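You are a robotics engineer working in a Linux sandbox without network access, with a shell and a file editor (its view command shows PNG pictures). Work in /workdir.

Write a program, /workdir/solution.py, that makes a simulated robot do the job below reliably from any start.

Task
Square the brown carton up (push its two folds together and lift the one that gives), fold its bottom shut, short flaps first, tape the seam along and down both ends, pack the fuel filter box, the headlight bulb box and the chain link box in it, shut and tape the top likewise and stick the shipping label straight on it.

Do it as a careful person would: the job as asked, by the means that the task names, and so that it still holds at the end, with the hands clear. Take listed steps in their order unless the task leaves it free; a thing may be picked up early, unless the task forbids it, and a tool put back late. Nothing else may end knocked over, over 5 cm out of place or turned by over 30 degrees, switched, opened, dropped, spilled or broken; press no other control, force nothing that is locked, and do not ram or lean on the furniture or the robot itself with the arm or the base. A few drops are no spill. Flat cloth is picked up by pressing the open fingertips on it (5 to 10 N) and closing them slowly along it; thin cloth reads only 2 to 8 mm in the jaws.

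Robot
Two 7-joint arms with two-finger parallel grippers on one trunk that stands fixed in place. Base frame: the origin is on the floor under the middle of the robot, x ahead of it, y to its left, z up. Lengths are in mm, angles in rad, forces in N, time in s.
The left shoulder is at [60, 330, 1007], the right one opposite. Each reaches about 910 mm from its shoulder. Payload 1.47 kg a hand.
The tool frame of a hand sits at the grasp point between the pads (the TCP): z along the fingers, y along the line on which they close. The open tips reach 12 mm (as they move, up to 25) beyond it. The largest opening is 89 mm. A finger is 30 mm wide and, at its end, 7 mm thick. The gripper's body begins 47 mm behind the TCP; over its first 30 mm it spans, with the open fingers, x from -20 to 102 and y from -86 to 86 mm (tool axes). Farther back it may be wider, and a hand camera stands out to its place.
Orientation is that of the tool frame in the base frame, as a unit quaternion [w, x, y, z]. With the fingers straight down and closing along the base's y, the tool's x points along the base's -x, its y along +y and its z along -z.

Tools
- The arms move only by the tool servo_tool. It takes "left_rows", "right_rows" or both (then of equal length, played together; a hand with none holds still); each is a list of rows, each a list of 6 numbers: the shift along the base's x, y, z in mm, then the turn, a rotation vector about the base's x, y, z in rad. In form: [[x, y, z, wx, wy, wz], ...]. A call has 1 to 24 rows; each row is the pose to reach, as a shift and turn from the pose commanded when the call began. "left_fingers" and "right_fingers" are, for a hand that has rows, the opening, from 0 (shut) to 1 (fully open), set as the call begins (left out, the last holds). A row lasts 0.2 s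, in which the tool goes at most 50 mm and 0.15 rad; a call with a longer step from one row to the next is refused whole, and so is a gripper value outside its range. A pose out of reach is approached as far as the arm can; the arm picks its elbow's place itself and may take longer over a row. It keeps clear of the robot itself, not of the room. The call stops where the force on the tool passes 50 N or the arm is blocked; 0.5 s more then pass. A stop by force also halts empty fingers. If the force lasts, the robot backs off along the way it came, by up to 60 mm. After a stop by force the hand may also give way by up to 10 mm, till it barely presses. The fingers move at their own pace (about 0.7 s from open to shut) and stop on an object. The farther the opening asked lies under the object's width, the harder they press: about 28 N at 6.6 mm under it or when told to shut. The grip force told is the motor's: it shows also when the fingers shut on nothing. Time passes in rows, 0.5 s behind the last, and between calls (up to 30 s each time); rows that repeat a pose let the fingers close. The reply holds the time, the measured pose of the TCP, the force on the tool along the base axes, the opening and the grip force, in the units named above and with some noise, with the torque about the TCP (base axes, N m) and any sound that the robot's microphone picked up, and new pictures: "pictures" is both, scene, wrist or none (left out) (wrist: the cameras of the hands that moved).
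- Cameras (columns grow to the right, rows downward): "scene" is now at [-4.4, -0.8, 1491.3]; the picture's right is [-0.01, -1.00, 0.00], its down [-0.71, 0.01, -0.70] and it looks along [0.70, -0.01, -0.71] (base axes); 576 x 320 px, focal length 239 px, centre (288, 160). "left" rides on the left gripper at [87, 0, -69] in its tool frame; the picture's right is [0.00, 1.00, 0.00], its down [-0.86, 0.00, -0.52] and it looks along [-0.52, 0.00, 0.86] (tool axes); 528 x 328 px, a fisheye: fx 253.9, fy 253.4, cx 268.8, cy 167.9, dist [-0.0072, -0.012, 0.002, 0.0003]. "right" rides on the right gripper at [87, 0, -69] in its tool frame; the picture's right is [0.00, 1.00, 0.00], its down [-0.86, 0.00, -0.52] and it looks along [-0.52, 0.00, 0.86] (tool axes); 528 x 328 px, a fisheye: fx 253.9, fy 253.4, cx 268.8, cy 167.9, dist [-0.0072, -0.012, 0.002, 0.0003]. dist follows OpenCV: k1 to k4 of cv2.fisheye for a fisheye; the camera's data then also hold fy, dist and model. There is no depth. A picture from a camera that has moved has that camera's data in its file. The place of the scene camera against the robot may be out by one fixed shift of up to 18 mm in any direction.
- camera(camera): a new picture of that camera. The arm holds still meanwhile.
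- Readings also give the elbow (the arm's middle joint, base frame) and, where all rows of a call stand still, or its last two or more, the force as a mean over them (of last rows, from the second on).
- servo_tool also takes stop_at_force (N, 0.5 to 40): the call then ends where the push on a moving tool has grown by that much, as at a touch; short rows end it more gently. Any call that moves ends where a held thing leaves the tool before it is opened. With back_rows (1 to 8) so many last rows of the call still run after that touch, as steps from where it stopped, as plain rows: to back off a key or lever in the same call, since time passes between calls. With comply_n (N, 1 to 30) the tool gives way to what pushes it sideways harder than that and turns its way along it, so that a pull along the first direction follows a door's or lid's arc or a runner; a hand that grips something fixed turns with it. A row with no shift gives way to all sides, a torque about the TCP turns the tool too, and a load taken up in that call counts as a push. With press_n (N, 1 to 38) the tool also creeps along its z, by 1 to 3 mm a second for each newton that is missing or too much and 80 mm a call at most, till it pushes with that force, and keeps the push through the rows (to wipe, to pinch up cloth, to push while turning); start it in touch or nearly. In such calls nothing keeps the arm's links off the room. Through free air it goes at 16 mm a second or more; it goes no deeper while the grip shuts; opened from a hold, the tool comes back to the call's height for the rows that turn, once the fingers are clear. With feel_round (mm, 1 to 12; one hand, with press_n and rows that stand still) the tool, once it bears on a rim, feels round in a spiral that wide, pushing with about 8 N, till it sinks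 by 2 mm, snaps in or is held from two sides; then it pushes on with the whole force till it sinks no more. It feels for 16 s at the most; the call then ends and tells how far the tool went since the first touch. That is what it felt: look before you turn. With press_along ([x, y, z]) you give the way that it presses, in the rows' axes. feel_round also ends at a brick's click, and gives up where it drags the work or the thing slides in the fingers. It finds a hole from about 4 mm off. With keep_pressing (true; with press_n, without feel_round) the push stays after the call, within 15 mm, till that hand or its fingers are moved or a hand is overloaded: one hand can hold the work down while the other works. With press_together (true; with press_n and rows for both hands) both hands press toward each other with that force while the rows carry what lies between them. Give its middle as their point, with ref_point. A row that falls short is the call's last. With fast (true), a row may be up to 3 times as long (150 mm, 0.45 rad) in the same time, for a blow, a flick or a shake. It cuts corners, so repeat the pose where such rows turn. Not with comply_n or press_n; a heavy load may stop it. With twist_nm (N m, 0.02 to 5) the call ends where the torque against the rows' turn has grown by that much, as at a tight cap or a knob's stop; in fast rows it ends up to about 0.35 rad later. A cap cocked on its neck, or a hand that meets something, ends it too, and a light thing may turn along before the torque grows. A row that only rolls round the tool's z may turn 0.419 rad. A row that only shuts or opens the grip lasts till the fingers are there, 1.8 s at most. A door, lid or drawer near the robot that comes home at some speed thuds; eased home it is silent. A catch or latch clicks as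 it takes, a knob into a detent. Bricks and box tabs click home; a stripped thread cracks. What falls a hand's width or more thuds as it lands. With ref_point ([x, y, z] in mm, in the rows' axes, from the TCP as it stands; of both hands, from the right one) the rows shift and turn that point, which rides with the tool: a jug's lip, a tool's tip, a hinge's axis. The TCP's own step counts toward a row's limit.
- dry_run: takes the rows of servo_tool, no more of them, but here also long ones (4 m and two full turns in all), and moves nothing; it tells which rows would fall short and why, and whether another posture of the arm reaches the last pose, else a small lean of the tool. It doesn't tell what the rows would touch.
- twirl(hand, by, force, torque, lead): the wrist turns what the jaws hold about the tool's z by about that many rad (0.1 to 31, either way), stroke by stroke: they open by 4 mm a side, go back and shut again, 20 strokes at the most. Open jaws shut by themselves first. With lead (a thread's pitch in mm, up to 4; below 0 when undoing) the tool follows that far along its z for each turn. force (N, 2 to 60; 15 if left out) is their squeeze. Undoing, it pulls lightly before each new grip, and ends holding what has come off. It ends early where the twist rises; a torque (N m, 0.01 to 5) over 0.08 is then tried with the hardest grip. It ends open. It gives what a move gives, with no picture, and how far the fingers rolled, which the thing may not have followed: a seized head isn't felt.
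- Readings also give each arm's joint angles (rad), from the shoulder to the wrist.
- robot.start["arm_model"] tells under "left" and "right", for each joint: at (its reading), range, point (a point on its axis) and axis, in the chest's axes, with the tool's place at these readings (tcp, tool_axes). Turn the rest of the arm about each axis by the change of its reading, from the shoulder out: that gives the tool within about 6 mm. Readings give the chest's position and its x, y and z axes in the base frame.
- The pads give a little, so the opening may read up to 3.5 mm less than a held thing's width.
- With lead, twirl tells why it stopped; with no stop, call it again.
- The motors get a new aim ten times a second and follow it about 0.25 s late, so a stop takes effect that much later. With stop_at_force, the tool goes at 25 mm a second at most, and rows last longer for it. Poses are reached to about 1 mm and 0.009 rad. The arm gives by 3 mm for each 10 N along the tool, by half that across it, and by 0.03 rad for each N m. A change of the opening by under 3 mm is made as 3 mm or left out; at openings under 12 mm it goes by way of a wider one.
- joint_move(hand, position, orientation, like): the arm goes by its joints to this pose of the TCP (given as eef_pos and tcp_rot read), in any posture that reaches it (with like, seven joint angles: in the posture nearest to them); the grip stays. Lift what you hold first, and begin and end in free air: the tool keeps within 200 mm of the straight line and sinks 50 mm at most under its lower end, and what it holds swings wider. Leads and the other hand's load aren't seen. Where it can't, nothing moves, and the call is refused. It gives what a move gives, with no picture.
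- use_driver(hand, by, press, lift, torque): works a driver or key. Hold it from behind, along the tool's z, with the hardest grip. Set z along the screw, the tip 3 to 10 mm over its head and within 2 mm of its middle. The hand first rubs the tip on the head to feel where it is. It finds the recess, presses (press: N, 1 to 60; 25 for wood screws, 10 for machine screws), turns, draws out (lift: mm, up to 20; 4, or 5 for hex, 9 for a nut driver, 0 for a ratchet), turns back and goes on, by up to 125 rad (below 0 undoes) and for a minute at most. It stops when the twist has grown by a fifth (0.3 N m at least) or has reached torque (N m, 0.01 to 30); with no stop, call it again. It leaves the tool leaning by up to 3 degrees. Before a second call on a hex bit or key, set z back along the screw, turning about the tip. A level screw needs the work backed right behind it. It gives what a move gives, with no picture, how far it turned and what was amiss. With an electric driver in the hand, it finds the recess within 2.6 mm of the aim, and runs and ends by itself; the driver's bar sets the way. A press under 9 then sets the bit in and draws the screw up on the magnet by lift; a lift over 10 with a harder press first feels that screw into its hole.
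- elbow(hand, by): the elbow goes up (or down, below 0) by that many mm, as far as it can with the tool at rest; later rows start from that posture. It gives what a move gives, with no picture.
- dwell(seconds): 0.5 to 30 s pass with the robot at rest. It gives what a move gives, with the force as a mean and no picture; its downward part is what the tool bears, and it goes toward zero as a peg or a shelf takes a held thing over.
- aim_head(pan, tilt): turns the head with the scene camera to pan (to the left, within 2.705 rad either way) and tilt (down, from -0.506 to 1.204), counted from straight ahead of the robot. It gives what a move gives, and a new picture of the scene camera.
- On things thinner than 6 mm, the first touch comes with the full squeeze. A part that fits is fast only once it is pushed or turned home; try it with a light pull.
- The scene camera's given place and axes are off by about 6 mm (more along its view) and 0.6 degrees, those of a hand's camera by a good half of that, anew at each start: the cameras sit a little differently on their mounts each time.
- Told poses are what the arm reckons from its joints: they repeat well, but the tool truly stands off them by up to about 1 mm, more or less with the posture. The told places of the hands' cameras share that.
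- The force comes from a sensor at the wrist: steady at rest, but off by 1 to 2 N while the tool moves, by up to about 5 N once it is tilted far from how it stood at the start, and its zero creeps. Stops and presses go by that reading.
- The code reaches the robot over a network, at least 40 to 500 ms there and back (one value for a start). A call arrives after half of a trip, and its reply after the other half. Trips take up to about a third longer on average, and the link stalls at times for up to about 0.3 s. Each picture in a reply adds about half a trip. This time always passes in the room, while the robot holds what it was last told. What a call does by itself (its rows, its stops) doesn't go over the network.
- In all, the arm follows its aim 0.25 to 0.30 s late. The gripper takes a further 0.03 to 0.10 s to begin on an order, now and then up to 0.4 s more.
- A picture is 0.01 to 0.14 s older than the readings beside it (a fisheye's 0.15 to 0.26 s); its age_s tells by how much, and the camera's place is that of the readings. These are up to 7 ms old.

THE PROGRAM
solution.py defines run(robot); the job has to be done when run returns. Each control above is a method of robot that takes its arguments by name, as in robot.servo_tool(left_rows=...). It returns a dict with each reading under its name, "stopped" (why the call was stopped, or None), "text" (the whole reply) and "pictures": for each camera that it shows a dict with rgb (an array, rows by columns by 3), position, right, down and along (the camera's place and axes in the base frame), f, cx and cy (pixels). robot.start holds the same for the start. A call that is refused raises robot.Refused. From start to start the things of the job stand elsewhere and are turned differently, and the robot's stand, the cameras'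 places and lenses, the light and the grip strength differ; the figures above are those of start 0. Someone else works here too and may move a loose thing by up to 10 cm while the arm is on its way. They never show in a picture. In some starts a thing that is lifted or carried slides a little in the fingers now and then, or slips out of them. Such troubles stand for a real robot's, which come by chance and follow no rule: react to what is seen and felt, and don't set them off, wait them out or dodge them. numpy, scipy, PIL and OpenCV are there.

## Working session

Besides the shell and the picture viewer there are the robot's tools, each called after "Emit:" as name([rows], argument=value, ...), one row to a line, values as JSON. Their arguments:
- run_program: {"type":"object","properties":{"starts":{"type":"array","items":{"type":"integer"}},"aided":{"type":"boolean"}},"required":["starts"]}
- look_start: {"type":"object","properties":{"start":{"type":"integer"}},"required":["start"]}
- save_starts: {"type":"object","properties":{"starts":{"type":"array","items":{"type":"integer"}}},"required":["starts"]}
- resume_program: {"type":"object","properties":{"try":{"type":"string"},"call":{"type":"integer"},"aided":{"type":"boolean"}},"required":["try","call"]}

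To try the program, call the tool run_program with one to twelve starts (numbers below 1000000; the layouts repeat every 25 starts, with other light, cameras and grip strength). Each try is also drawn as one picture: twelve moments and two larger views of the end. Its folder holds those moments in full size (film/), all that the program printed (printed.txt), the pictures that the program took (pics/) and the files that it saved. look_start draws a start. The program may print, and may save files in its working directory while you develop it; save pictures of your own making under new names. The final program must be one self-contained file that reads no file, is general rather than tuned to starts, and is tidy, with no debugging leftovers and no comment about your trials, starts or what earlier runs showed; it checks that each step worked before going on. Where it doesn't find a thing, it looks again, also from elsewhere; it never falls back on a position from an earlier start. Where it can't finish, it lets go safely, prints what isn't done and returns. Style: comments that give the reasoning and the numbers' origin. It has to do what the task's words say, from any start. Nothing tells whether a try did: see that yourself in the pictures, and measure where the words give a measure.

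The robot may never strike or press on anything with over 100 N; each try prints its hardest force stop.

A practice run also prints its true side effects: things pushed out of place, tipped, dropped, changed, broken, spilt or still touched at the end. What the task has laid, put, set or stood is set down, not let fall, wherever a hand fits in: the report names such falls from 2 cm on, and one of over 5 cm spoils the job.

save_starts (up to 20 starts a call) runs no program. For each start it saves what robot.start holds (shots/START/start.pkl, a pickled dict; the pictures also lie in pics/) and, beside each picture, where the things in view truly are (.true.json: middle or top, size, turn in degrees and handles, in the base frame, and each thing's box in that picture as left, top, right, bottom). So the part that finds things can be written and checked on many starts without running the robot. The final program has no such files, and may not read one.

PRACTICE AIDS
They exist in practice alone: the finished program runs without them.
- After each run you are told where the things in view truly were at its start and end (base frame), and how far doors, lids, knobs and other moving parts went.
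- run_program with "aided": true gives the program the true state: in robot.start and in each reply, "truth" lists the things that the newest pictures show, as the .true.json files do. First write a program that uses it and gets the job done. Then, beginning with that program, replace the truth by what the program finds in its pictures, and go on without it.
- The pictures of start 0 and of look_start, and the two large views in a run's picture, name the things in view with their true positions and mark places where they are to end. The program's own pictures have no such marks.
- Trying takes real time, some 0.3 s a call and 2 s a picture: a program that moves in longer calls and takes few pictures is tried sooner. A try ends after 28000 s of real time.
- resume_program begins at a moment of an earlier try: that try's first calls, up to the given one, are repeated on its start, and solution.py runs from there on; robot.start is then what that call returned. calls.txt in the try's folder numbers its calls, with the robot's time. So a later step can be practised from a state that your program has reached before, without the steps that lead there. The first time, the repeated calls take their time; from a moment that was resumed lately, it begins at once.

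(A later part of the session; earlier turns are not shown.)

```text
truly, at the end (base frame, mm): brown carton middle [650.0, -285.0, 802.0], turned -90.0 degrees; fuel filter box middle [661.0, 73.0, 822.0], turned 120.0 degrees; brown carton inside top [608.0, -285.0, 878.0], turned -90.0 degrees; headlight bulb box middle [519.0, -46.0, 820.0], turned -167.0 degrees; chain link box middle [628.0, -64.0, 814.0], turned -168.0 degrees; shipping label middle [722.0, -60.0, 875.0], turned -90.0 degrees; red tape gun middle [659.0, -676.0, 829.0], turned 10.0 degrees; brown carton right bottom flap middle [568.0, -465.0, 804.0], turned to -0.0 degrees (shut 90.0, open 0.0); brown carton right wall middle [650.0, -465.0, 804.0], turned to 2.0 degrees (shut 90.0, open 0.0); brown carton back bottom flap middle [564.0, -435.0, 811.0], turned to 0.0 degrees (shut 90.0, open 0.0); brown carton back wall middle [650.0, -435.0, 811.0], turned to 178.0 degrees (shut 90.0, open 0.0); brown carton right top flap middle [732.0, -465.0, 804.0], turned to -0.0 degrees (shut 90.0, open 0.0); brown carton back top flap middle [736.0, -435.0, 811.0], turned to 0.0 degrees (shut 90.0, open 0.0); label stand middle [740.0, -60.0, 837.0], turned -90.0 degrees; carton leaflet middle [969.0, -660.0, 924.0], turned -90.0 degrees
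truly, parts that move: brown carton left bottom flap turns from 90 (shut) to 0 (open) degrees: 0 at the start, 0 to 0 on the way, 0 at the end; brown carton front bottom flap turns from 90 (shut) to 0 (open) degrees: 0 at the start, 0 to 0 on the way, 0 at the end; brown carton back bottom flap turns from 90 (shut) to 0 (open) degrees: 0 at the start, 0 to 0 on the way, 0 at the end; brown carton back wall turns from 90 (shut) to 0 (open) degrees: 178 at the start, 178 to 178 on the way, 178 at the end; brown carton left wall turns from 90 (shut) to 0 (open) degrees: 2 at the start, 2 to 2 on the way, 2 at the end; brown carton back top flap turns from 90 (shut) to 0 (open) degrees: 0 at the start, 0 to 0 on the way, 0 at the end; brown carton left top flap turns from 90 (shut) to 0 (open) degrees: 0 at the start, 0 to 0 on the way, 0 at the end; brown carton front top flap turns from 90 (shut) to 0 (open) degrees: 0 at the start, 0 to 0 on the way, 0 at the end

start 33: the program ran to its end; ended at 20 s after 17 calls; force stops 0; side effects: none; picture: runs/037_start33/film.png
truly, at the start (base frame, mm): brown carton middle [521.0, -246.0, 802.0], turned -80.0 degrees; fuel filter box middle [423.0, -24.0, 822.0], turned 92.0 degrees; brown carton inside top [480.0, -254.0, 878.0], turned -80.0 degrees; headlight bulb box middle [546.0, 152.0, 820.0], turned 146.0 degrees; chain link box middle [512.0, 27.0, 814.0], turned 145.0 degrees; shipping label middle [617.0, -7.0, 875.0], turned -83.0 degrees; brown carton left bottom flap middle [435.0, -231.0, 808.0], turned to 0.0 degrees (shut 90.0, open 0.0); brown carton front bottom flap middle [436.0, -262.0, 802.0], turned to 0.0 degrees (shut 90.0, open 0.0); brown carton left wall middle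 [516.0, -217.0, 808.0], turned to 2.0 degrees (shut 90.0, open 0.0); brown carton back bottom flap middle [463.0, -409.0, 811.0], turned to 0.0 degrees (shut 90.0, open 0.0); brown carton back wall middle [548.0, -394.0, 811.0], turned to 178.0 degrees (shut 90.0, open 0.0); brown carton left top flap middle [597.0, -202.0, 808.0], turned to 0.0 degrees (shut 90.0, open 0.0); brown carton front top flap middle [606.0, -231.0, 802.0], turned to 0.0 degrees (shut 90.0, open 0.0); brown carton back top flap middle [633.0, -378.0, 811.0], turned to 0.0 degrees (shut 90.0, open 0.0)
truly, at the end (base frame, mm): brown carton middle [521.0, -246.0, 802.0], turned -80.0 degrees; fuel filter box middle [423.0, -24.0, 822.0], turned 92.0 degrees; brown carton inside top [480.0, -254.0, 878.0], turned -80.0 degrees; headlight bulb box middle [546.0, 152.0, 820.0], turned 146.0 degrees; chain link box middle [512.0, 27.0, 814.0], turned 145.0 degrees; shipping label middle [617.0, -7.0, 875.0], turned -83.0 degrees; red tape gun middle [569.0, -595.0, 829.0], turned 16.0 degrees; brown carton back bottom flap middle [463.0, -409.0, 811.0], turned to 0.0 degrees (shut 90.0, open 0.0); brown carton back wall middle [548.0, -394.0, 811.0], turned to 178.0 degrees (shut 90.0, open 0.0); brown carton right top flap middle [635.0, -409.0, 804.0], turned to -0.0 degrees (shut 90.0, open 0.0); brown carton back top flap middle [633.0, -378.0, 811.0], turned to 0.0 degrees (shut 90.0, open 0.0); label stand middle [635.0, -4.0, 837.0], turned -83.0 degrees; brown carton front bottom flap middle [436.0, -262.0, 802.0], turned to 0.0 degrees (shut 90.0, open 0.0); carton leaflet middle [906.0, -613.0, 924.0], turned -91.0 degrees
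truly, parts that move: brown carton left bottom flap turns from 90 (shut) to 0 (open) degrees: 0 at the start, 0 to 0 on the way, 0 at the end; brown carton front bottom flap turns from 90 (shut) to 0 (open) degrees: 0 at the start, 0 to 0 on the way, 0 at the end; brown carton left wall turns from 90 (shut) to 0 (open) degrees: 2 at the start, 2 to 2 on the way, 2 at the end; brown carton back bottom flap turns from 90 (shut) to 0 (open) degrees: 0 at the start, 0 to 0 on the way, 0 at the end; brown carton back wall turns from 90 (shut) to 0 (open) degrees: 178 at the start, 178 to 178 on the way, 178 at the end; brown carton left top flap turns from 90 (shut) to 0 (open) degrees: 0 at the start, 0 to 0 on the way, 0 at the end; brown carton front top flap turns from 90 (shut) to 0 (open) degrees: 0 at the start, 0 to 0 on the way, 0 at the end; brown carton back top flap turns from 90 (shut) to 0 (open) degrees: 0 at the start, 0 to 0 on the way, 0 at the end

start 34: the program ran to its end; ended at 25 s after 17 calls; force stops 0; side effects: none; picture: runs/037_start34/film.png
truly, at the start (base frame, mm): fuel filter box middle [416.0, -186.0, 822.0], turned 96.0 degrees; brown carton inside top [537.0, -275.0, 879.0], turned -101.0 degrees; headlight bulb box middle [439.0, 32.0, 820.0], turned -156.0 degrees; chain link box middle [444.0, 187.0, 814.0], turned -115.0 degrees; shipping label middle [590.0, 61.0, 875.0], turned -112.0 degrees; brown carton back bottom flap middle [466.0, -414.0, 811.0], turned to 0.0 degrees (shut 90.0, open 0.0); brown carton back wall middle [551.0, -430.0, 811.0], turned to 178.0 degrees (shut 90.0, open 0.0); brown carton back top flap middle [635.0, -446.0, 811.0], turned to 0.0 degrees (shut 90.0, open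 0.0); brown carton front bottom flap middle [493.0, -267.0, 802.0], turned to -0.0 degrees (shut 90.0, open 0.0); brown carton left bottom flap middle [503.0, -238.0, 808.0], turned to 0.0 degrees (shut 90.0, open 0.0); brown carton left wall middle [584.0, -253.0, 808.0], turned to 2.0 degrees (shut 90.0, open 0.0); red tape gun middle [560.0, -645.0, 829.0], turned 1.0 degrees; brown carton front top flap middle [663.0, -299.0, 802.0], turned to -0.0 degrees (shut 90.0, open 0.0); brown carton left top flap middle [665.0, -268.0, 808.0], turned to 0.0 degrees (shut 90.0, open 0.0); label stand middle [607.0, 55.0, 837.0], turned -112.0 degrees
truly, at the end (base frame, mm): brown carton middle [578.0, -283.0, 802.0], turned -101.0 degrees; fuel filter box middle [416.0, -186.0, 822.0], turned 96.0 degrees; brown carton inside top [537.0, -275.0, 879.0], turned -101.0 degrees; headlight bulb box middle [439.0, 32.0, 820.0], turned -156.0 degrees; chain link box middle [444.0, 187.0, 814.0], turned -115.0 degrees; shipping label middle [590.0, 61.0, 875.0], turned -112.0 degrees; red tape gun middle [560.0, -645.0, 829.0], turned 1.0 degrees; brown carton back wall middle [551.0, -430.0, 811.0], turned to 178.0 degrees (shut 90.0, open 0.0); brown carton back bottom flap middle [466.0, -414.0, 811.0], turned to 0.0 degrees (shut 90.0, open 0.0); brown carton back top flap middle [635.0, -446.0, 811.0], turned to 0.0 degrees (shut 90.0, open 0.0); label stand middle [607.0, 55.0, 837.0], turned -112.0 degrees; carton leaflet middle [859.0, -615.0, 924.0], turned -89.0 degrees
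truly, parts that move: brown carton back bottom flap turns from 90 (shut) to 0 (open) degrees: 0 at the start, 0 to 0 on the way, 0 at the end; brown carton back wall turns from 90 (shut) to 0 (open) degrees: 178 at the start, 178 to 178 on the way, 178 at the end; brown carton back top flap turns from 90 (shut) to 0 (open) degrees: 0 at the start, 0 to 0 on the way, 0 at the end; brown carton front bottom flap turns from 90 (shut) to 0 (open) degrees: -0 at the start, -0 to -0 on the way, -0 at the end; brown carton left bottom flap turns from 90 (shut) to 0 (open) degrees: 0 at the start, 0 to 0 on the way, 0 at the end; brown carton left wall turns from 90 (shut) to 0 (open) degrees: 2 at the start, 2 to 2 on the way, 2 at the end; brown carton front top flap turns from 90 (shut) to 0 (open) degrees: -0 at the start, -0 to -0 on the way, -0 at the end; brown carton left top flap turns from 90 (shut) to 0 (open) degrees: 0 at the start, 0 to 0 on the way, 0 at the end

start 35: the program ran to its end; ended at 19 s after 17 calls; force stops 0; side effects: none; picture: runs/037_start35/film.png
truly, at the start (base frame, mm): brown carton middle [540.0, -297.0, 802.0], turned -102.0 degrees; fuel filter box middle [639.0, 143.0, 822.0], turned 117.0 degrees; brown carton inside top [499.0, -289.0, 878.0], turned -102.0 degrees; headlight bulb box middle [484.0, -97.0, 820.0], turned 54.0 degrees; chain link box middle [575.0, -62.0, 814.0], turned 76.0 degrees; shipping label middle [668.0, -39.0, 875.0], turned -87.0 degrees; brown carton front bottom flap middle [456.0, -280.0, 802.0], turned to 0.0 degrees (shut 90.0, open 0.0); brown carton left bottom flap middle [466.0, -251.0, 808.0], turned to 0.0 degrees (shut 90.0, open 0.0); brown carton back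 bottom flap middle [425.0, -426.0, 811.0], turned to 0.0 degrees (shut 90.0, open 0.0); brown carton left wall middle [547.0, -268.0, 808.0], turned to 2.0 degrees (shut 90.0, open 0.0); brown carton back wall middle [510.0, -444.0, 811.0], turned to 178.0 degrees (shut 90.0, open 0.0); brown carton left top flap middle [627.0, -285.0, 808.0], turned to 0.0 degrees (shut 90.0, open 0.0); brown carton front top flap middle [625.0, -315.0, 802.0], turned to 0.0 degrees (shut 90.0, open 0.0); brown carton back top flap middle [594.0, -462.0, 811.0], turned to 0.0 degrees (shut 90.0, open 0.0)
truly, at the end (base frame, mm): brown carton middle [540.0, -297.0, 802.0], turned -102.0 degrees; fuel filter box middle [639.0, 143.0, 822.0], turned 117.0 degrees; brown carton inside top [499.0, -289.0, 878.0], turned -102.0 degrees; headlight bulb box middle [484.0, -97.0, 820.0], turned 54.0 degrees; chain link box middle [575.0, -62.0, 814.0], turned 76.0 degrees; shipping label middle [668.0, -39.0, 875.0], turned -87.0 degrees; red tape gun middle [628.0, -674.0, 829.0], turned -2.0 degrees; brown carton back top flap middle [594.0, -462.0, 811.0], turned to 0.0 degrees (shut 90.0, open 0.0); brown carton back wall middle [510.0, -444.0, 811.0], turned to 178.0 degrees (shut 90.0, open 0.0); brown carton back bottom flap middle [425.0, -426.0, 811.0], turned to 0.0 degrees (shut 90.0, open 0.0); label stand middle [686.0, -38.0, 837.0], turned -87.0 degrees; carton leaflet middle [919.0, -660.0, 924.0], turned -90.0 degrees
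truly, parts that move: brown carton front bottom flap turns from 90 (shut) to 0 (open) degrees: 0 at the start, 0 to 0 on the way, 0 at the end; brown carton left bottom flap turns from 90 (shut) to 0 (open) degrees: 0 at the start, 0 to 0 on the way, 0 at the end; brown carton back bottom flap turns from 90 (shut) to 0 (open) degrees: 0 at the start, 0 to 0 on the way, 0 at the end; brown carton left wall turns from 90 (shut) to 0 (open) degrees: 2 at the start, 2 to 2 on the way, 2 at the end; brown carton back wall turns from 90 (shut) to 0 (open) degrees: 178 at the start, 178 to 178 on the way, 178 at the end; brown carton left top flap turns from 90 (shut) to 0 (open) degrees: 0 at the start, 0 to 0 on the way, 0 at the end; brown carton front top flap turns from 90 (shut) to 0 (open) degrees: 0 at the start, 0 to 0 on the way, 0 at the end; brown carton back top flap turns from 90 (shut) to 0 (open) degrees: 0 at the start, 0 to 0 on the way, 0 at the end

start 36: the program ran to its end; ended at 23 s after 17 calls; force stops 0; side effects: none; picture: runs/037_start36/film.png
truly, at the start (base frame, mm): brown carton middle [650.0, -235.0, 802.0], turned -90.0 degrees; fuel filter box middle [581.0, 46.0, 822.0], turned 95.0 degrees; brown carton inside top [608.0, -235.0, 878.0], turned -90.0 degrees; headlight bulb box middle [574.0, 199.0, 820.0], turned -102.0 degrees; chain link box middle [697.0, 135.0, 814.0], turned -109.0 degrees; shipping label middle [722.0, -10.0, 875.0], turned -90.0 degrees; brown carton left bottom flap middle [568.0, -205.0, 808.0], turned to 0.0 degrees (shut 90.0, open 0.0); brown carton front bottom flap middle [564.0, -235.0, 802.0], turned to 0.0 degrees (shut 90.0, open 0.0); brown carton back bottom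 flap middle [564.0, -385.0, 811.0], turned to 0.0 degrees (shut 90.0, open 0.0); brown carton left wall middle [650.0, -205.0, 808.0], turned to 2.0 degrees (shut 90.0, open 0.0)
truly, at the end (base frame, mm): brown carton middle [650.0, -235.0, 802.0], turned -90.0 degrees; fuel filter box middle [581.0, 46.0, 822.0], turned 95.0 degrees; brown carton inside top [608.0, -235.0, 878.0], turned -90.0 degrees; headlight bulb box middle [574.0, 199.0, 820.0], turned -102.0 degrees; chain link box middle [697.0, 135.0, 814.0], turned -109.0 degrees; shipping label middle [722.0, -10.0, 875.0], turned -90.0 degrees; red tape gun middle [659.0, -626.0, 829.0], turned 10.0 degrees; brown carton right bottom flap middle [568.0, -415.0, 804.0], turned to -0.0 degrees (shut 90.0, open 0.0); brown carton right wall middle [650.0, -415.0, 804.0], turned to 2.0 degrees (shut 90.0, open 0.0); brown carton back bottom flap middle [564.0, -385.0, 811.0], turned to 0.0 degrees (shut 90.0, open 0.0); brown carton back wall middle [650.0, -385.0, 811.0], turned to 178.0 degrees (shut 90.0, open 0.0); brown carton right top flap middle [732.0, -415.0, 804.0], turned to -0.0 degrees (shut 90.0, open 0.0); brown carton back top flap middle [736.0, -385.0, 811.0], turned to 0.0 degrees (shut 90.0, open 0.0); label stand middle [740.0, -10.0, 837.0], turned -90.0 degrees; carton leaflet middle [969.0, -610.0, 924.0], turned -90.0 degrees
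truly, parts that move: brown carton left bottom flap turns from 90 (shut) to 0 (open) degrees: 0 at the start, 0 to 0 on the way, 0 at the end; brown carton front bottom flap turns from 90 (shut) to 0 (open) degrees: 0 at the start, 0 to 0 on the way, 0 at the end; brown carton back bottom flap turns from 90 (shut) to 0 (open) degrees: 0 at the start, 0 to 0 on the way, 0 at the end; brown carton left wall turns from 90 (shut) to 0 (open) degrees: 2 at the start, 2 to 2 on the way, 2 at the end; brown carton back wall turns from 90 (shut) to 0 (open) degrees: 178 at the start, 178 to 178 on the way, 178 at the end; brown carton back top flap turns from 90 (shut) to 0 (open) degrees: 0 at the start, 0 to 0 on the way, 0 at the end; brown carton left top flap turns from 90 (shut) to 0 (open) degrees: 0 at the start, 0 to 0 on the way, 0 at the end; brown carton front top flap turns from 90 (shut) to 0 (open) degrees: 0 at the start, 0 to 0 on the way, 0 at the end

start 37: the program ran to its end; ended at 31 s after 17 calls; force stops 0; side effects: none; picture: runs/037_start37/film.png
truly, at the start (base frame, mm): brown carton middle [569.0, -268.0, 802.0], turned -80.0 degrees; fuel filter box middle [548.0, -57.0, 822.0], turned 26.0 degrees; brown carton inside top [528.0, -275.0, 878.0], turned -80.0 degrees; headlight bulb box middle [676.0, 88.0, 820.0], turned 35.0 degrees; chain link box middle [480.0, 210.0, 814.0], turned 16.0 degrees; shipping label middle [669.0, -40.0, 875.0], turned -98.0 degrees; brown carton back bottom flap middle [510.0, -430.0, 811.0], turned to 0.0 degrees (shut 90.0, open 0.0); brown carton front bottom flap middle [484.0, -283.0, 802.0], turned to 0.0 degrees (shut 90.0, open 0.0); brown carton left bottom flap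 middle [483.0, -252.0, 808.0], turned to 0.0 degrees (shut 90.0, open 0.0); brown carton back wall middle [595.0, -415.0, 811.0], turned to 178.0 degrees (shut 90.0, open 0.0); brown carton left wall middle [564.0, -238.0, 808.0], turned to 2.0 degrees (shut 90.0, open 0.0); brown carton back top flap middle [680.0, -400.0, 811.0], turned to 0.0 degrees (shut 90.0, open 0.0); brown carton left top flap middle [645.0, -224.0, 808.0], turned to 0.0 degrees (shut 90.0, open 0.0); brown carton front top flap middle [654.0, -253.0, 802.0], turned to 0.0 degrees (shut 90.0, open 0.0); red tape gun middle [600.0, -614.0, 829.0], turned 21.0 degrees
truly, at the end (base frame, mm): brown carton middle [569.0, -268.0, 802.0], turned -80.0 degrees; fuel filter box middle [548.0, -57.0, 822.0], turned 26.0 degrees; brown carton inside top [528.0, -275.0, 878.0], turned -80.0 degrees; headlight bulb box middle [676.0, 88.0, 820.0], turned 35.0 degrees; chain link box middle [480.0, 210.0, 814.0], turned 16.0 degrees; shipping label middle [669.0, -40.0, 875.0], turned -98.0 degrees; red tape gun middle [600.0, -614.0, 829.0], turned 21.0 degrees; brown carton back bottom flap middle [510.0, -430.0, 811.0], turned to 0.0 degrees (shut 90.0, open 0.0); brown carton back wall middle [595.0, -415.0, 811.0], turned to 178.0 degrees (shut 90.0, open 0.0); brown carton right top flap middle [682.0, -431.0, 804.0], turned to -0.0 degrees (shut 90.0, open 0.0); brown carton back top flap middle [680.0, -400.0, 811.0], turned to 0.0 degrees (shut 90.0, open 0.0); label stand middle [687.0, -43.0, 837.0], turned -98.0 degrees; carton leaflet middle [919.0, -610.0, 924.0], turned -90.0 degrees; brown carton front bottom flap middle [484.0, -283.0, 802.0], turned to 0.0 degrees (shut 90.0, open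 0.0)
truly, parts that move: brown carton back bottom flap turns from 90 (shut) to 0 (open) degrees: 0 at the start, 0 to 0 on the way, 0 at the end; brown carton front bottom flap turns from 90 (shut) to 0 (open) degrees: 0 at the start, 0 to 0 on the way, 0 at the end; brown carton left bottom flap turns from 90 (shut) to 0 (open) degrees: 0 at the start, 0 to 0 on the way, 0 at the end; brown carton back wall turns from 90 (shut) to 0 (open) degrees: 178 at the start, 178 to 178 on the way, 178 at the end; brown carton left wall turns from 90 (shut) to 0 (open) degrees: 2 at the start, 2 to 2 on the way, 2 at the end; brown carton back top flap turns from 90 (shut) to 0 (open) degrees: 0 at the start, 0 to 0 on the way, 0 at the end; brown carton left top flap turns from 90 (shut) to 0 (open) degrees: 0 at the start, 0 to 0 on the way, 0 at the end; brown carton front top flap turns from 90 (shut) to 0 (open) degrees: 0 at the start, 0 to 0 on the way, 0 at the end
```

Emit:
run_program(starts=[38,39,40,41,42,43,44,45,46,47,48,49], aided=true)

```text
start 38: the program ran to its end; ended at 24 s after 17 calls; force stops 0; side effects: none; picture: runs/038_start38/film.png
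truly, at the start (base frame, mm): brown carton middle [550.0, -185.0, 802.0], turned -90.0 degrees; fuel filter box middle [493.0, 77.0, 822.0], turned -108.0 degrees; brown carton inside top [508.0, -185.0, 878.0], turned -90.0 degrees; headlight bulb box middle [435.0, 227.0, 820.0], turned 59.0 degrees; chain link box middle [531.0, 204.0, 814.0], turned 98.0 degrees; shipping label middle [622.0, 40.0, 875.0], turned -90.0 degrees; brown carton left bottom flap middle [468.0, -155.0, 808.0], turned to 0.0 degrees (shut 90.0, open 0.0); brown carton front bottom flap middle [464.0, -185.0, 802.0], turned to 0.0 degrees (shut 90.0, open 0.0); brown carton left wall middle [550.0, -155.0, 808.0], turned to 2.0 degrees (shut 90.0, open 0.0); brown carton back bottom flap middle [464.0, -335.0, 811.0], turned to 0.0 degrees (shut 90.0, open 0.0); brown carton back wall middle [550.0, -335.0, 811.0], turned to 178.0 degrees (shut 90.0, open 0.0); brown carton left top flap middle [632.0, -155.0, 808.0], turned to 0.0 degrees (shut 90.0, open 0.0); brown carton front top flap middle [636.0, -185.0, 802.0], turned to 0.0 degrees (shut 90.0, open 0.0); brown carton back top flap middle [636.0, -335.0, 811.0], turned to 0.0 degrees (shut 90.0, open 0.0); label stand middle [640.0, 40.0, 837.0], turned -90.0 degrees
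truly, at the end (base frame, mm): brown carton middle [550.0, -185.0, 802.0], turned -90.0 degrees; fuel filter box middle [493.0, 77.0, 822.0], turned -108.0 degrees; brown carton inside top [508.0, -185.0, 878.0], turned -90.0 degrees; headlight bulb box middle [435.0, 227.0, 820.0], turned 59.0 degrees; chain link box middle [531.0, 204.0, 814.0], turned 98.0 degrees; shipping label middle [622.0, 40.0, 875.0], turned -90.0 degrees; red tape gun middle [559.0, -576.0, 829.0], turned 10.0 degrees; brown carton right bottom flap middle [468.0, -365.0, 804.0], turned to -0.0 degrees (shut 90.0, open 0.0); brown carton right wall middle [550.0, -365.0, 804.0], turned to 2.0 degrees (shut 90.0, open 0.0); brown carton back bottom flap middle [464.0, -335.0, 811.0], turned to 0.0 degrees (shut 90.0, open 0.0); brown carton back wall middle [550.0, -335.0, 811.0], turned to 178.0 degrees (shut 90.0, open 0.0); brown carton right top flap middle [632.0, -365.0, 804.0], turned to -0.0 degrees (shut 90.0, open 0.0); label stand middle [640.0, 40.0, 837.0], turned -90.0 degrees; brown carton back top flap middle [636.0, -335.0, 811.0], turned to 0.0 degrees (shut 90.0, open 0.0); carton leaflet middle [869.0, -560.0, 924.0], turned -90.0 degrees
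truly, parts that move: brown carton left bottom flap turns from 90 (shut) to 0 (open) degrees: 0 at the start, 0 to 0 on the way, 0 at the end; brown carton front bottom flap turns from 90 (shut) to 0 (open) degrees: 0 at the start, 0 to 0 on the way, 0 at the end; brown carton left wall turns from 90 (shut) to 0 (open) degrees: 2 at the start, 2 to 2 on the way, 2 at the end; brown carton back bottom flap turns from 90 (shut) to 0 (open) degrees: 0 at the start, 0 to 0 on the way, 0 at the end; brown carton back wall turns from 90 (shut) to 0 (open) degrees: 178 at the start, 178 to 178 on the way, 178 at the end; brown carton left top flap turns from 90 (shut) to 0 (open) degrees: 0 at the start, 0 to 0 on the way, 0 at the end; brown carton front top flap turns from 90 (shut) to 0 (open) degrees: 0 at the start, 0 to 0 on the way, 0 at the end; brown carton back top flap turns from 90 (shut) to 0 (open) degrees: 0 at the start, 0 to 0 on the way, 0 at the end

start 39: the program ran to its end; ended at 28 s after 17 calls; force stops 0; side effects: none; picture: runs/038_start39/film.png
truly, at the start (base frame, mm): brown carton middle [676.0, -186.0, 802.0], turned -84.0 degrees; fuel filter box middle [523.0, -15.0, 822.0], turned 33.0 degrees; brown carton inside top [635.0, -190.0, 879.0], turned -84.0 degrees; headlight bulb box middle [683.0, 176.0, 820.0], turned -163.0 degrees; chain link box middle [597.0, 89.0, 814.0], turned 123.0 degrees; shipping label middle [722.0, 40.0, 875.0], turned -90.0 degrees; brown carton left bottom flap middle [591.0, -165.0, 808.0], turned to 0.0 degrees (shut 90.0, open 0.0); brown carton front bottom flap middle [591.0, -195.0, 802.0], turned to -0.0 degrees (shut 90.0, open 0.0); brown carton back bottom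 flap middle [606.0, -344.0, 811.0], turned to 0.0 degrees (shut 90.0, open 0.0); label stand middle [740.0, 40.0, 837.0], turned -90.0 degrees; brown carton left wall middle [673.0, -156.0, 808.0], turned to 2.0 degrees (shut 90.0, open 0.0)
truly, at the end (base frame, mm): brown carton middle [676.0, -186.0, 802.0], turned -84.0 degrees; fuel filter box middle [523.0, -15.0, 822.0], turned 33.0 degrees; brown carton inside top [635.0, -190.0, 879.0], turned -84.0 degrees; headlight bulb box middle [683.0, 176.0, 820.0], turned -163.0 degrees; chain link box middle [597.0, 89.0, 814.0], turned 123.0 degrees; shipping label middle [722.0, 40.0, 875.0], turned -90.0 degrees; red tape gun middle [659.0, -576.0, 829.0], turned 10.0 degrees; brown carton right bottom flap middle [614.0, -374.0, 804.0], turned to -0.0 degrees (shut 90.0, open 0.0); brown carton back bottom flap middle [606.0, -344.0, 811.0], turned to 0.0 degrees (shut 90.0, open 0.0); brown carton right wall middle [696.0, -365.0, 804.0], turned to 2.0 degrees (shut 90.0, open 0.0); brown carton back wall middle [692.0, -335.0, 811.0], turned to 178.0 degrees (shut 90.0, open 0.0); brown carton right top flap middle [778.0, -356.0, 804.0], turned to -0.0 degrees (shut 90.0, open 0.0); label stand middle [740.0, 40.0, 837.0], turned -90.0 degrees; brown carton back top flap middle [778.0, -326.0, 811.0], turned to 0.0 degrees (shut 90.0, open 0.0); carton leaflet middle [969.0, -560.0, 924.0], turned -90.0 degrees
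truly, parts that move: brown carton left bottom flap turns from 90 (shut) to 0 (open) degrees: 0 at the start, 0 to 0 on the way, 0 at the end; brown carton front bottom flap turns from 90 (shut) to 0 (open) degrees: -0 at the start, -0 to -0 on the way, -0 at the end; brown carton back bottom flap turns from 90 (shut) to 0 (open) degrees: 0 at the start, 0 to 0 on the way, 0 at the end; brown carton left wall turns from 90 (shut) to 0 (open) degrees: 2 at the start, 2 to 2 on the way, 2 at the end; brown carton back wall turns from 90 (shut) to 0 (open) degrees: 178 at the start, 178 to 178 on the way, 178 at the end; brown carton back top flap turns from 90 (shut) to 0 (open) degrees: 0 at the start, 0 to 0 on the way, 0 at the end; brown carton left top flap turns from 90 (shut) to 0 (open) degrees: 0 at the start, 0 to 0 on the way, 0 at the end; brown carton front top flap turns from 90 (shut) to 0 (open) degrees: -0 at the start, -0 to -0 on the way, -0 at the end

start 40: the program ran to its end; ended at 23 s after 17 calls; force stops 0; side effects: none; picture: runs/038_start40/film.png
truly, at the start (base frame, mm): brown carton middle [571.0, -183.0, 802.0], turned -59.0 degrees; fuel filter box middle [476.0, 26.0, 822.0], turned -7.0 degrees; brown carton inside top [535.0, -204.0, 878.0], turned -59.0 degrees; headlight bulb box middle [544.0, 111.0, 820.0], turned 178.0 degrees; chain link box middle [477.0, 277.0, 814.0], turned -149.0 degrees; shipping label middle [647.0, 45.0, 875.0], turned -90.0 degrees; brown carton left bottom flap middle [485.0, -199.0, 808.0], turned to 0.0 degrees (shut 90.0, open 0.0); brown carton front bottom flap middle [497.0, -227.0, 802.0], turned to 0.0 degrees (shut 90.0, open 0.0); brown carton left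 wall middle [555.0, -157.0, 808.0], turned to 2.0 degrees (shut 90.0, open 0.0); label stand middle [665.0, 45.0, 837.0], turned -90.0 degrees; brown carton back bottom flap middle [574.0, -355.0, 811.0], turned to 0.0 degrees (shut 90.0, open 0.0); brown carton left top flap middle [626.0, -114.0, 808.0], turned to 0.0 degrees (shut 90.0, open 0.0); brown carton front top flap middle [645.0, -138.0, 802.0], turned to 0.0 degrees (shut 90.0, open 0.0); brown carton back wall middle [648.0, -311.0, 811.0], turned to 178.0 degrees (shut 90.0, open 0.0); brown carton back top flap middle [722.0, -266.0, 811.0], turned to 0.0 degrees (shut 90.0, open 0.0)
truly, at the end (base frame, mm): brown carton middle [571.0, -183.0, 802.0], turned -59.0 degrees; fuel filter box middle [476.0, 26.0, 822.0], turned -7.0 degrees; brown carton inside top [535.0, -204.0, 878.0], turned -59.0 degrees; headlight bulb box middle [544.0, 111.0, 820.0], turned 178.0 degrees; chain link box middle [477.0, 277.0, 814.0], turned -149.0 degrees; shipping label middle [647.0, 45.0, 875.0], turned -90.0 degrees; red tape gun middle [611.0, -576.0, 829.0], turned -6.0 degrees; brown carton back bottom flap middle [574.0, -355.0, 811.0], turned to 0.0 degrees (shut 90.0, open 0.0); label stand middle [665.0, 45.0, 837.0], turned -90.0 degrees; brown carton right wall middle [664.0, -337.0, 804.0], turned to 2.0 degrees (shut 90.0, open 0.0); brown carton back wall middle [648.0, -311.0, 811.0], turned to 178.0 degrees (shut 90.0, open 0.0); carton leaflet middle [919.0, -560.0, 924.0], turned -90.0 degrees; brown carton right top flap middle [734.0, -294.0, 804.0], turned to -0.0 degrees (shut 90.0, open 0.0); brown carton back top flap middle [722.0, -266.0, 811.0], turned to 0.0 degrees (shut 90.0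, open 0.0); brown carton left top flap middle [626.0, -114.0, 808.0], turned to 0.0 degrees (shut 90.0, open 0.0); brown carton front bottom flap middle [497.0, -227.0, 802.0], turned to 0.0 degrees (shut 90.0, open 0.0)
truly, parts that move: brown carton left bottom flap turns from 90 (shut) to 0 (open) degrees: 0 at the start, 0 to 0 on the way, 0 at the end; brown carton front bottom flap turns from 90 (shut) to 0 (open) degrees: 0 at the start, 0 to 0 on the way, 0 at the end; brown carton left wall turns from 90 (shut) to 0 (open) degrees: 2 at the start, 2 to 2 on the way, 2 at the end; brown carton back bottom flap turns from 90 (shut) to 0 (open) degrees: 0 at the start, 0 to 0 on the way, 0 at the end; brown carton left top flap turns from 90 (shut) to 0 (open) degrees: 0 at the start, 0 to 0 on the way, 0 at the end; brown carton front top flap turns from 90 (shut) to 0 (open) degrees: 0 at the start, 0 to 0 on the way, 0 at the end; brown carton back wall turns from 90 (shut) to 0 (open) degrees: 178 at the start, 178 to 178 on the way, 178 at the end; brown carton back top flap turns from 90 (shut) to 0 (open) degrees: 0 at the start, 0 to 0 on the way, 0 at the end

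start 41: the program ran to its end; ended at 23 s after 17 calls; force stops 0; side effects: none; picture: runs/038_start41/film.png
truly, at the start (base frame, mm): fuel filter box middle [512.0, -53.0, 822.0], turned -55.0 degrees; brown carton inside top [576.0, -249.0, 879.0], turned -106.0 degrees; headlight bulb box middle [500.0, 40.0, 820.0], turned 3.0 degrees; chain link box middle [557.0, 124.0, 814.0], turned -115.0 degrees; shipping label middle [672.0, -10.0, 875.0], turned -90.0 degrees; brown carton back bottom flap middle [492.0, -381.0, 811.0], turned to 0.0 degrees (shut 90.0, open 0.0); brown carton right bottom flap middle [488.0, -411.0, 804.0], turned to -0.0 degrees (shut 90.0, open 0.0); brown carton front bottom flap middle [534.0, -237.0, 802.0], turned to -0.0 degrees (shut 90.0, open 0.0); brown carton left bottom flap middle [546.0, -209.0, 808.0], turned to 0.0 degrees (shut 90.0, open 0.0); brown carton back wall middle [575.0, -405.0, 811.0], turned to 178.0 degrees (shut 90.0, open 0.0); brown carton left wall middle [625.0, -232.0, 808.0], turned to 2.0 degrees (shut 90.0, open 0.0); brown carton back top flap middle [658.0, -429.0, 811.0], turned to 0.0 degrees (shut 90.0, open 0.0)
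truly, at the end (base frame, mm): brown carton middle [617.0, -261.0, 802.0], turned -106.0 degrees; fuel filter box middle [512.0, -53.0, 822.0], turned -55.0 degrees; brown carton inside top [576.0, -249.0, 879.0], turned -106.0 degrees; headlight bulb box middle [500.0, 40.0, 820.0], turned 3.0 degrees; chain link box middle [557.0, 124.0, 814.0], turned -115.0 degrees; shipping label middle [672.0, -10.0, 875.0], turned -90.0 degrees; red tape gun middle [609.0, -626.0, 829.0], turned 10.0 degrees; brown carton back wall middle [575.0, -405.0, 811.0], turned to 178.0 degrees (shut 90.0, open 0.0); brown carton back top flap middle [658.0, -429.0, 811.0], turned to 0.0 degrees (shut 90.0, open 0.0); brown carton back bottom flap middle [492.0, -381.0, 811.0], turned to 0.0 degrees (shut 90.0, open 0.0); label stand middle [690.0, -10.0, 837.0], turned -90.0 degrees; carton leaflet middle [919.0, -610.0, 924.0], turned -90.0 degrees
truly, parts that move: brown carton back bottom flap turns from 90 (shut) to 0 (open) degrees: 0 at the start, 0 to 0 on the way, 0 at the end; brown carton right bottom flap turns from 90 (shut) to 0 (open) degrees: -0 at the start, -0 to -0 on the way, -0 at the end; brown carton front bottom flap turns from 90 (shut) to 0 (open) degrees: -0 at the start, -0 to -0 on the way, -0 at the end; brown carton left bottom flap turns from 90 (shut) to 0 (open) degrees: 0 at the start, 0 to 0 on the way, 0 at the end; brown carton back wall turns from 90 (shut) to 0 (open) degrees: 178 at the start, 178 to 178 on the way, 178 at the end; brown carton left wall turns from 90 (shut) to 0 (open) degrees: 2 at the start, 2 to 2 on the way, 2 at the end; brown carton back top flap turns from 90 (shut) to 0 (open) degrees: 0 at the start, 0 to 0 on the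 way, 0 at the end; brown carton left top flap turns from 90 (shut) to 0 (open) degrees: 0 at the start, 0 to 0 on the way, 0 at the end

start 42: the program ran to its end; ended at 29 s after 17 calls; force stops 0; side effects: none; picture: runs/038_start42/film.png
truly, at the start (base frame, mm): fuel filter box middle [576.0, 212.0, 822.0], turned -141.0 degrees; brown carton inside top [533.0, -251.0, 878.0], turned -113.0 degrees; headlight bulb box middle [569.0, 99.0, 820.0], turned -26.0 degrees; chain link box middle [468.0, 0.0, 814.0], turned 165.0 degrees; shipping label middle [672.0, -10.0, 875.0], turned -90.0 degrees; brown carton back bottom flap middle [434.0, -372.0, 811.0], turned to 0.0 degrees (shut 90.0, open 0.0); brown carton front bottom flap middle [493.0, -234.0, 802.0], turned to 0.0 degrees (shut 90.0, open 0.0); brown carton left bottom flap middle [508.0, -208.0, 808.0], turned to 0.0 degrees (shut 90.0, open 0.0); brown carton back wall middle [513.0, -406.0, 811.0], turned to 178.0 degrees (shut 90.0, open 0.0); brown carton left wall middle [584.0, -240.0, 808.0], turned to 2.0 degrees (shut 90.0, open 0.0); brown carton back top flap middle [592.0, -440.0, 811.0], turned to 0.0 degrees (shut 90.0, open 0.0); label stand middle [690.0, -10.0, 837.0], turned -90.0 degrees; brown carton front top flap middle [651.0, -302.0, 802.0], turned to 0.0 degrees (shut 90.0, open 0.0); brown carton left top flap middle [660.0, -273.0, 808.0], turned to 0.0 degrees (shut 90.0, open 0.0)
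truly, at the end (base frame, mm): brown carton middle [572.0, -268.0, 802.0], turned -113.0 degrees; fuel filter box middle [576.0, 212.0, 822.0], turned -141.0 degrees; brown carton inside top [533.0, -251.0, 878.0], turned -113.0 degrees; headlight bulb box middle [569.0, 99.0, 820.0], turned -26.0 degrees; chain link box middle [468.0, 0.0, 814.0], turned 165.0 degrees; shipping label middle [672.0, -10.0, 875.0], turned -90.0 degrees; red tape gun middle [604.0, -668.0, 829.0], turned 11.0 degrees; brown carton back top flap middle [592.0, -440.0, 811.0], turned to 0.0 degrees (shut 90.0, open 0.0); brown carton back wall middle [513.0, -406.0, 811.0], turned to 178.0 degrees (shut 90.0, open 0.0); label stand middle [690.0, -10.0, 837.0], turned -90.0 degrees; brown carton back bottom flap middle [434.0, -372.0, 811.0], turned to 0.0 degrees (shut 90.0, open 0.0); carton leaflet middle [914.0, -615.0, 924.0], turned -91.0 degrees
truly, parts that move: brown carton back bottom flap turns from 90 (shut) to 0 (open) degrees: 0 at the start, 0 to 0 on the way, 0 at the end; brown carton front bottom flap turns from 90 (shut) to 0 (open) degrees: 0 at the start, 0 to 0 on the way, 0 at the end; brown carton left bottom flap turns from 90 (shut) to 0 (open) degrees: 0 at the start, 0 to 0 on the way, 0 at the end; brown carton back wall turns from 90 (shut) to 0 (open) degrees: 178 at the start, 178 to 178 on the way, 178 at the end; brown carton left wall turns from 90 (shut) to 0 (open) degrees: 2 at the start, 2 to 2 on the way, 2 at the end; brown carton back top flap turns from 90 (shut) to 0 (open) degrees: 0 at the start, 0 to 0 on the way, 0 at the end; brown carton front top flap turns from 90 (shut) to 0 (open) degrees: 0 at the start, 0 to 0 on the way, 0 at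 the end; brown carton left top flap turns from 90 (shut) to 0 (open) degrees: 0 at the start, 0 to 0 on the way, 0 at the end

start 43: the program ran to its end; ended at 22 s after 17 calls; force stops 0; side effects: none; picture: runs/038_start43/film.png
truly, at the start (base frame, mm): fuel filter box middle [510.0, 107.0, 822.0], turned 170.0 degrees; brown carton inside top [497.0, -124.0, 879.0], turned -113.0 degrees; headlight bulb box middle [589.0, 243.0, 820.0], turned -22.0 degrees; chain link box middle [449.0, 303.0, 814.0], turned -74.0 degrees; shipping label middle [622.0, 90.0, 875.0], turned -90.0 degrees; brown carton back bottom flap middle [397.0, -244.0, 811.0], turned to 0.0 degrees (shut 90.0, open 0.0); brown carton front bottom flap middle [456.0, -107.0, 802.0], turned to -0.0 degrees (shut 90.0, open 0.0); brown carton left bottom flap middle [472.0, -81.0, 808.0], turned to 0.0 degrees (shut 90.0, open 0.0); brown carton back wall middle [476.0, -279.0, 811.0], turned to 178.0 degrees (shut 90.0, open 0.0); brown carton left wall middle [548.0, -114.0, 808.0], turned to 2.0 degrees (shut 90.0, open 0.0); brown carton back top flap middle [555.0, -313.0, 811.0], turned to 0.0 degrees (shut 90.0, open 0.0); brown carton front top flap middle [615.0, -176.0, 802.0], turned to -0.0 degrees (shut 90.0, open 0.0); brown carton left top flap middle [623.0, -147.0, 808.0], turned to 0.0 degrees (shut 90.0, open 0.0); label stand middle [640.0, 90.0, 837.0], turned -90.0 degrees
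truly, at the end (base frame, mm): brown carton middle [536.0, -141.0, 802.0], turned -113.0 degrees; fuel filter box middle [510.0, 107.0, 822.0], turned 170.0 degrees; brown carton inside top [497.0, -124.0, 879.0], turned -113.0 degrees; headlight bulb box middle [589.0, 243.0, 820.0], turned -22.0 degrees; chain link box middle [449.0, 303.0, 814.0], turned -74.0 degrees; shipping label middle [622.0, 90.0, 875.0], turned -90.0 degrees; red tape gun middle [578.0, -538.0, 829.0], turned -10.0 degrees; brown carton back top flap middle [555.0, -313.0, 811.0], turned to 0.0 degrees (shut 90.0, open 0.0); label stand middle [640.0, 90.0, 837.0], turned -90.0 degrees; brown carton back wall middle [476.0, -279.0, 811.0], turned to 178.0 degrees (shut 90.0, open 0.0); carton leaflet middle [869.0, -510.0, 924.0], turned -90.0 degrees; brown carton back bottom flap middle [397.0, -244.0, 811.0], turned to 0.0 degrees (shut 90.0, open 0.0); brown carton left bottom flap middle [472.0, -81.0, 808.0], turned to 0.0 degrees (shut 90.0, open 0.0); brown carton left wall middle [548.0, -114.0, 808.0], turned to 2.0 degrees (shut 90.0, open 0.0)
truly, parts that move: brown carton back bottom flap turns from 90 (shut) to 0 (open) degrees: 0 at the start, 0 to 0 on the way, 0 at the end; brown carton front bottom flap turns from 90 (shut) to 0 (open) degrees: -0 at the start, -0 to -0 on the way, -0 at the end; brown carton left bottom flap turns from 90 (shut) to 0 (open) degrees: 0 at the start, 0 to 0 on the way, 0 at the end; brown carton back wall turns from 90 (shut) to 0 (open) degrees: 178 at the start, 178 to 178 on the way, 178 at the end; brown carton left wall turns from 90 (shut) to 0 (open) degrees: 2 at the start, 2 to 2 on the way, 2 at the end; brown carton back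 top flap turns from 90 (shut) to 0 (open) degrees: 0 at the start, 0 to 0 on the way, 0 at the end; brown carton front top flap turns from 90 (shut) to 0 (open) degrees: -0 at the start, -0 to -0 on the way, -0 at the end; brown carton left top flap turns from 90 (shut) to 0 (open) degrees: 0 at the start, 0 to 0 on the way, 0 at the end

start 44: the program ran to its end; ended at 28 s after 17 calls; force stops 0; side effects: none; picture: runs/038_start44/film.png
truly, at the start (base frame, mm): fuel filter box middle [417.0, 31.0, 822.0], turned 71.0 degrees; brown carton inside top [573.0, -183.0, 879.0], turned 178.0 degrees; headlight bulb box middle [509.0, 210.0, 820.0], turned -88.0 degrees; chain link box middle [528.0, 103.0, 814.0], turned 6.0 degrees; shipping label middle [536.0, -18.0, 875.0], turned -96.0 degrees; label stand middle [553.0, -20.0, 837.0], turned -96.0 degrees; brown carton back bottom flap middle [424.0, -134.0, 811.0], turned to 0.0 degrees (shut 90.0, open 0.0); brown carton back wall middle [422.0, -220.0, 811.0], turned to 178.0 degrees (shut 90.0, open 0.0); brown carton back top flap middle [419.0, -307.0, 811.0], turned to 0.0 degrees (shut 90.0, open 0.0); brown carton front bottom flap middle [574.0, -139.0, 802.0], turned to -0.0 degrees (shut 90.0, open 0.0); brown carton left bottom flap middle [604.0, -143.0, 808.0], turned to 0.0 degrees (shut 90.0, open 0.0); brown carton left wall middle [601.0, -226.0, 808.0], turned to 2.0 degrees (shut 90.0, open 0.0); brown carton front top flap middle [569.0, -311.0, 802.0], turned to -0.0 degrees (shut 90.0, open 0.0); brown carton left top flap middle [599.0, -308.0, 808.0], turned to 0.0 degrees (shut 90.0, open 0.0)
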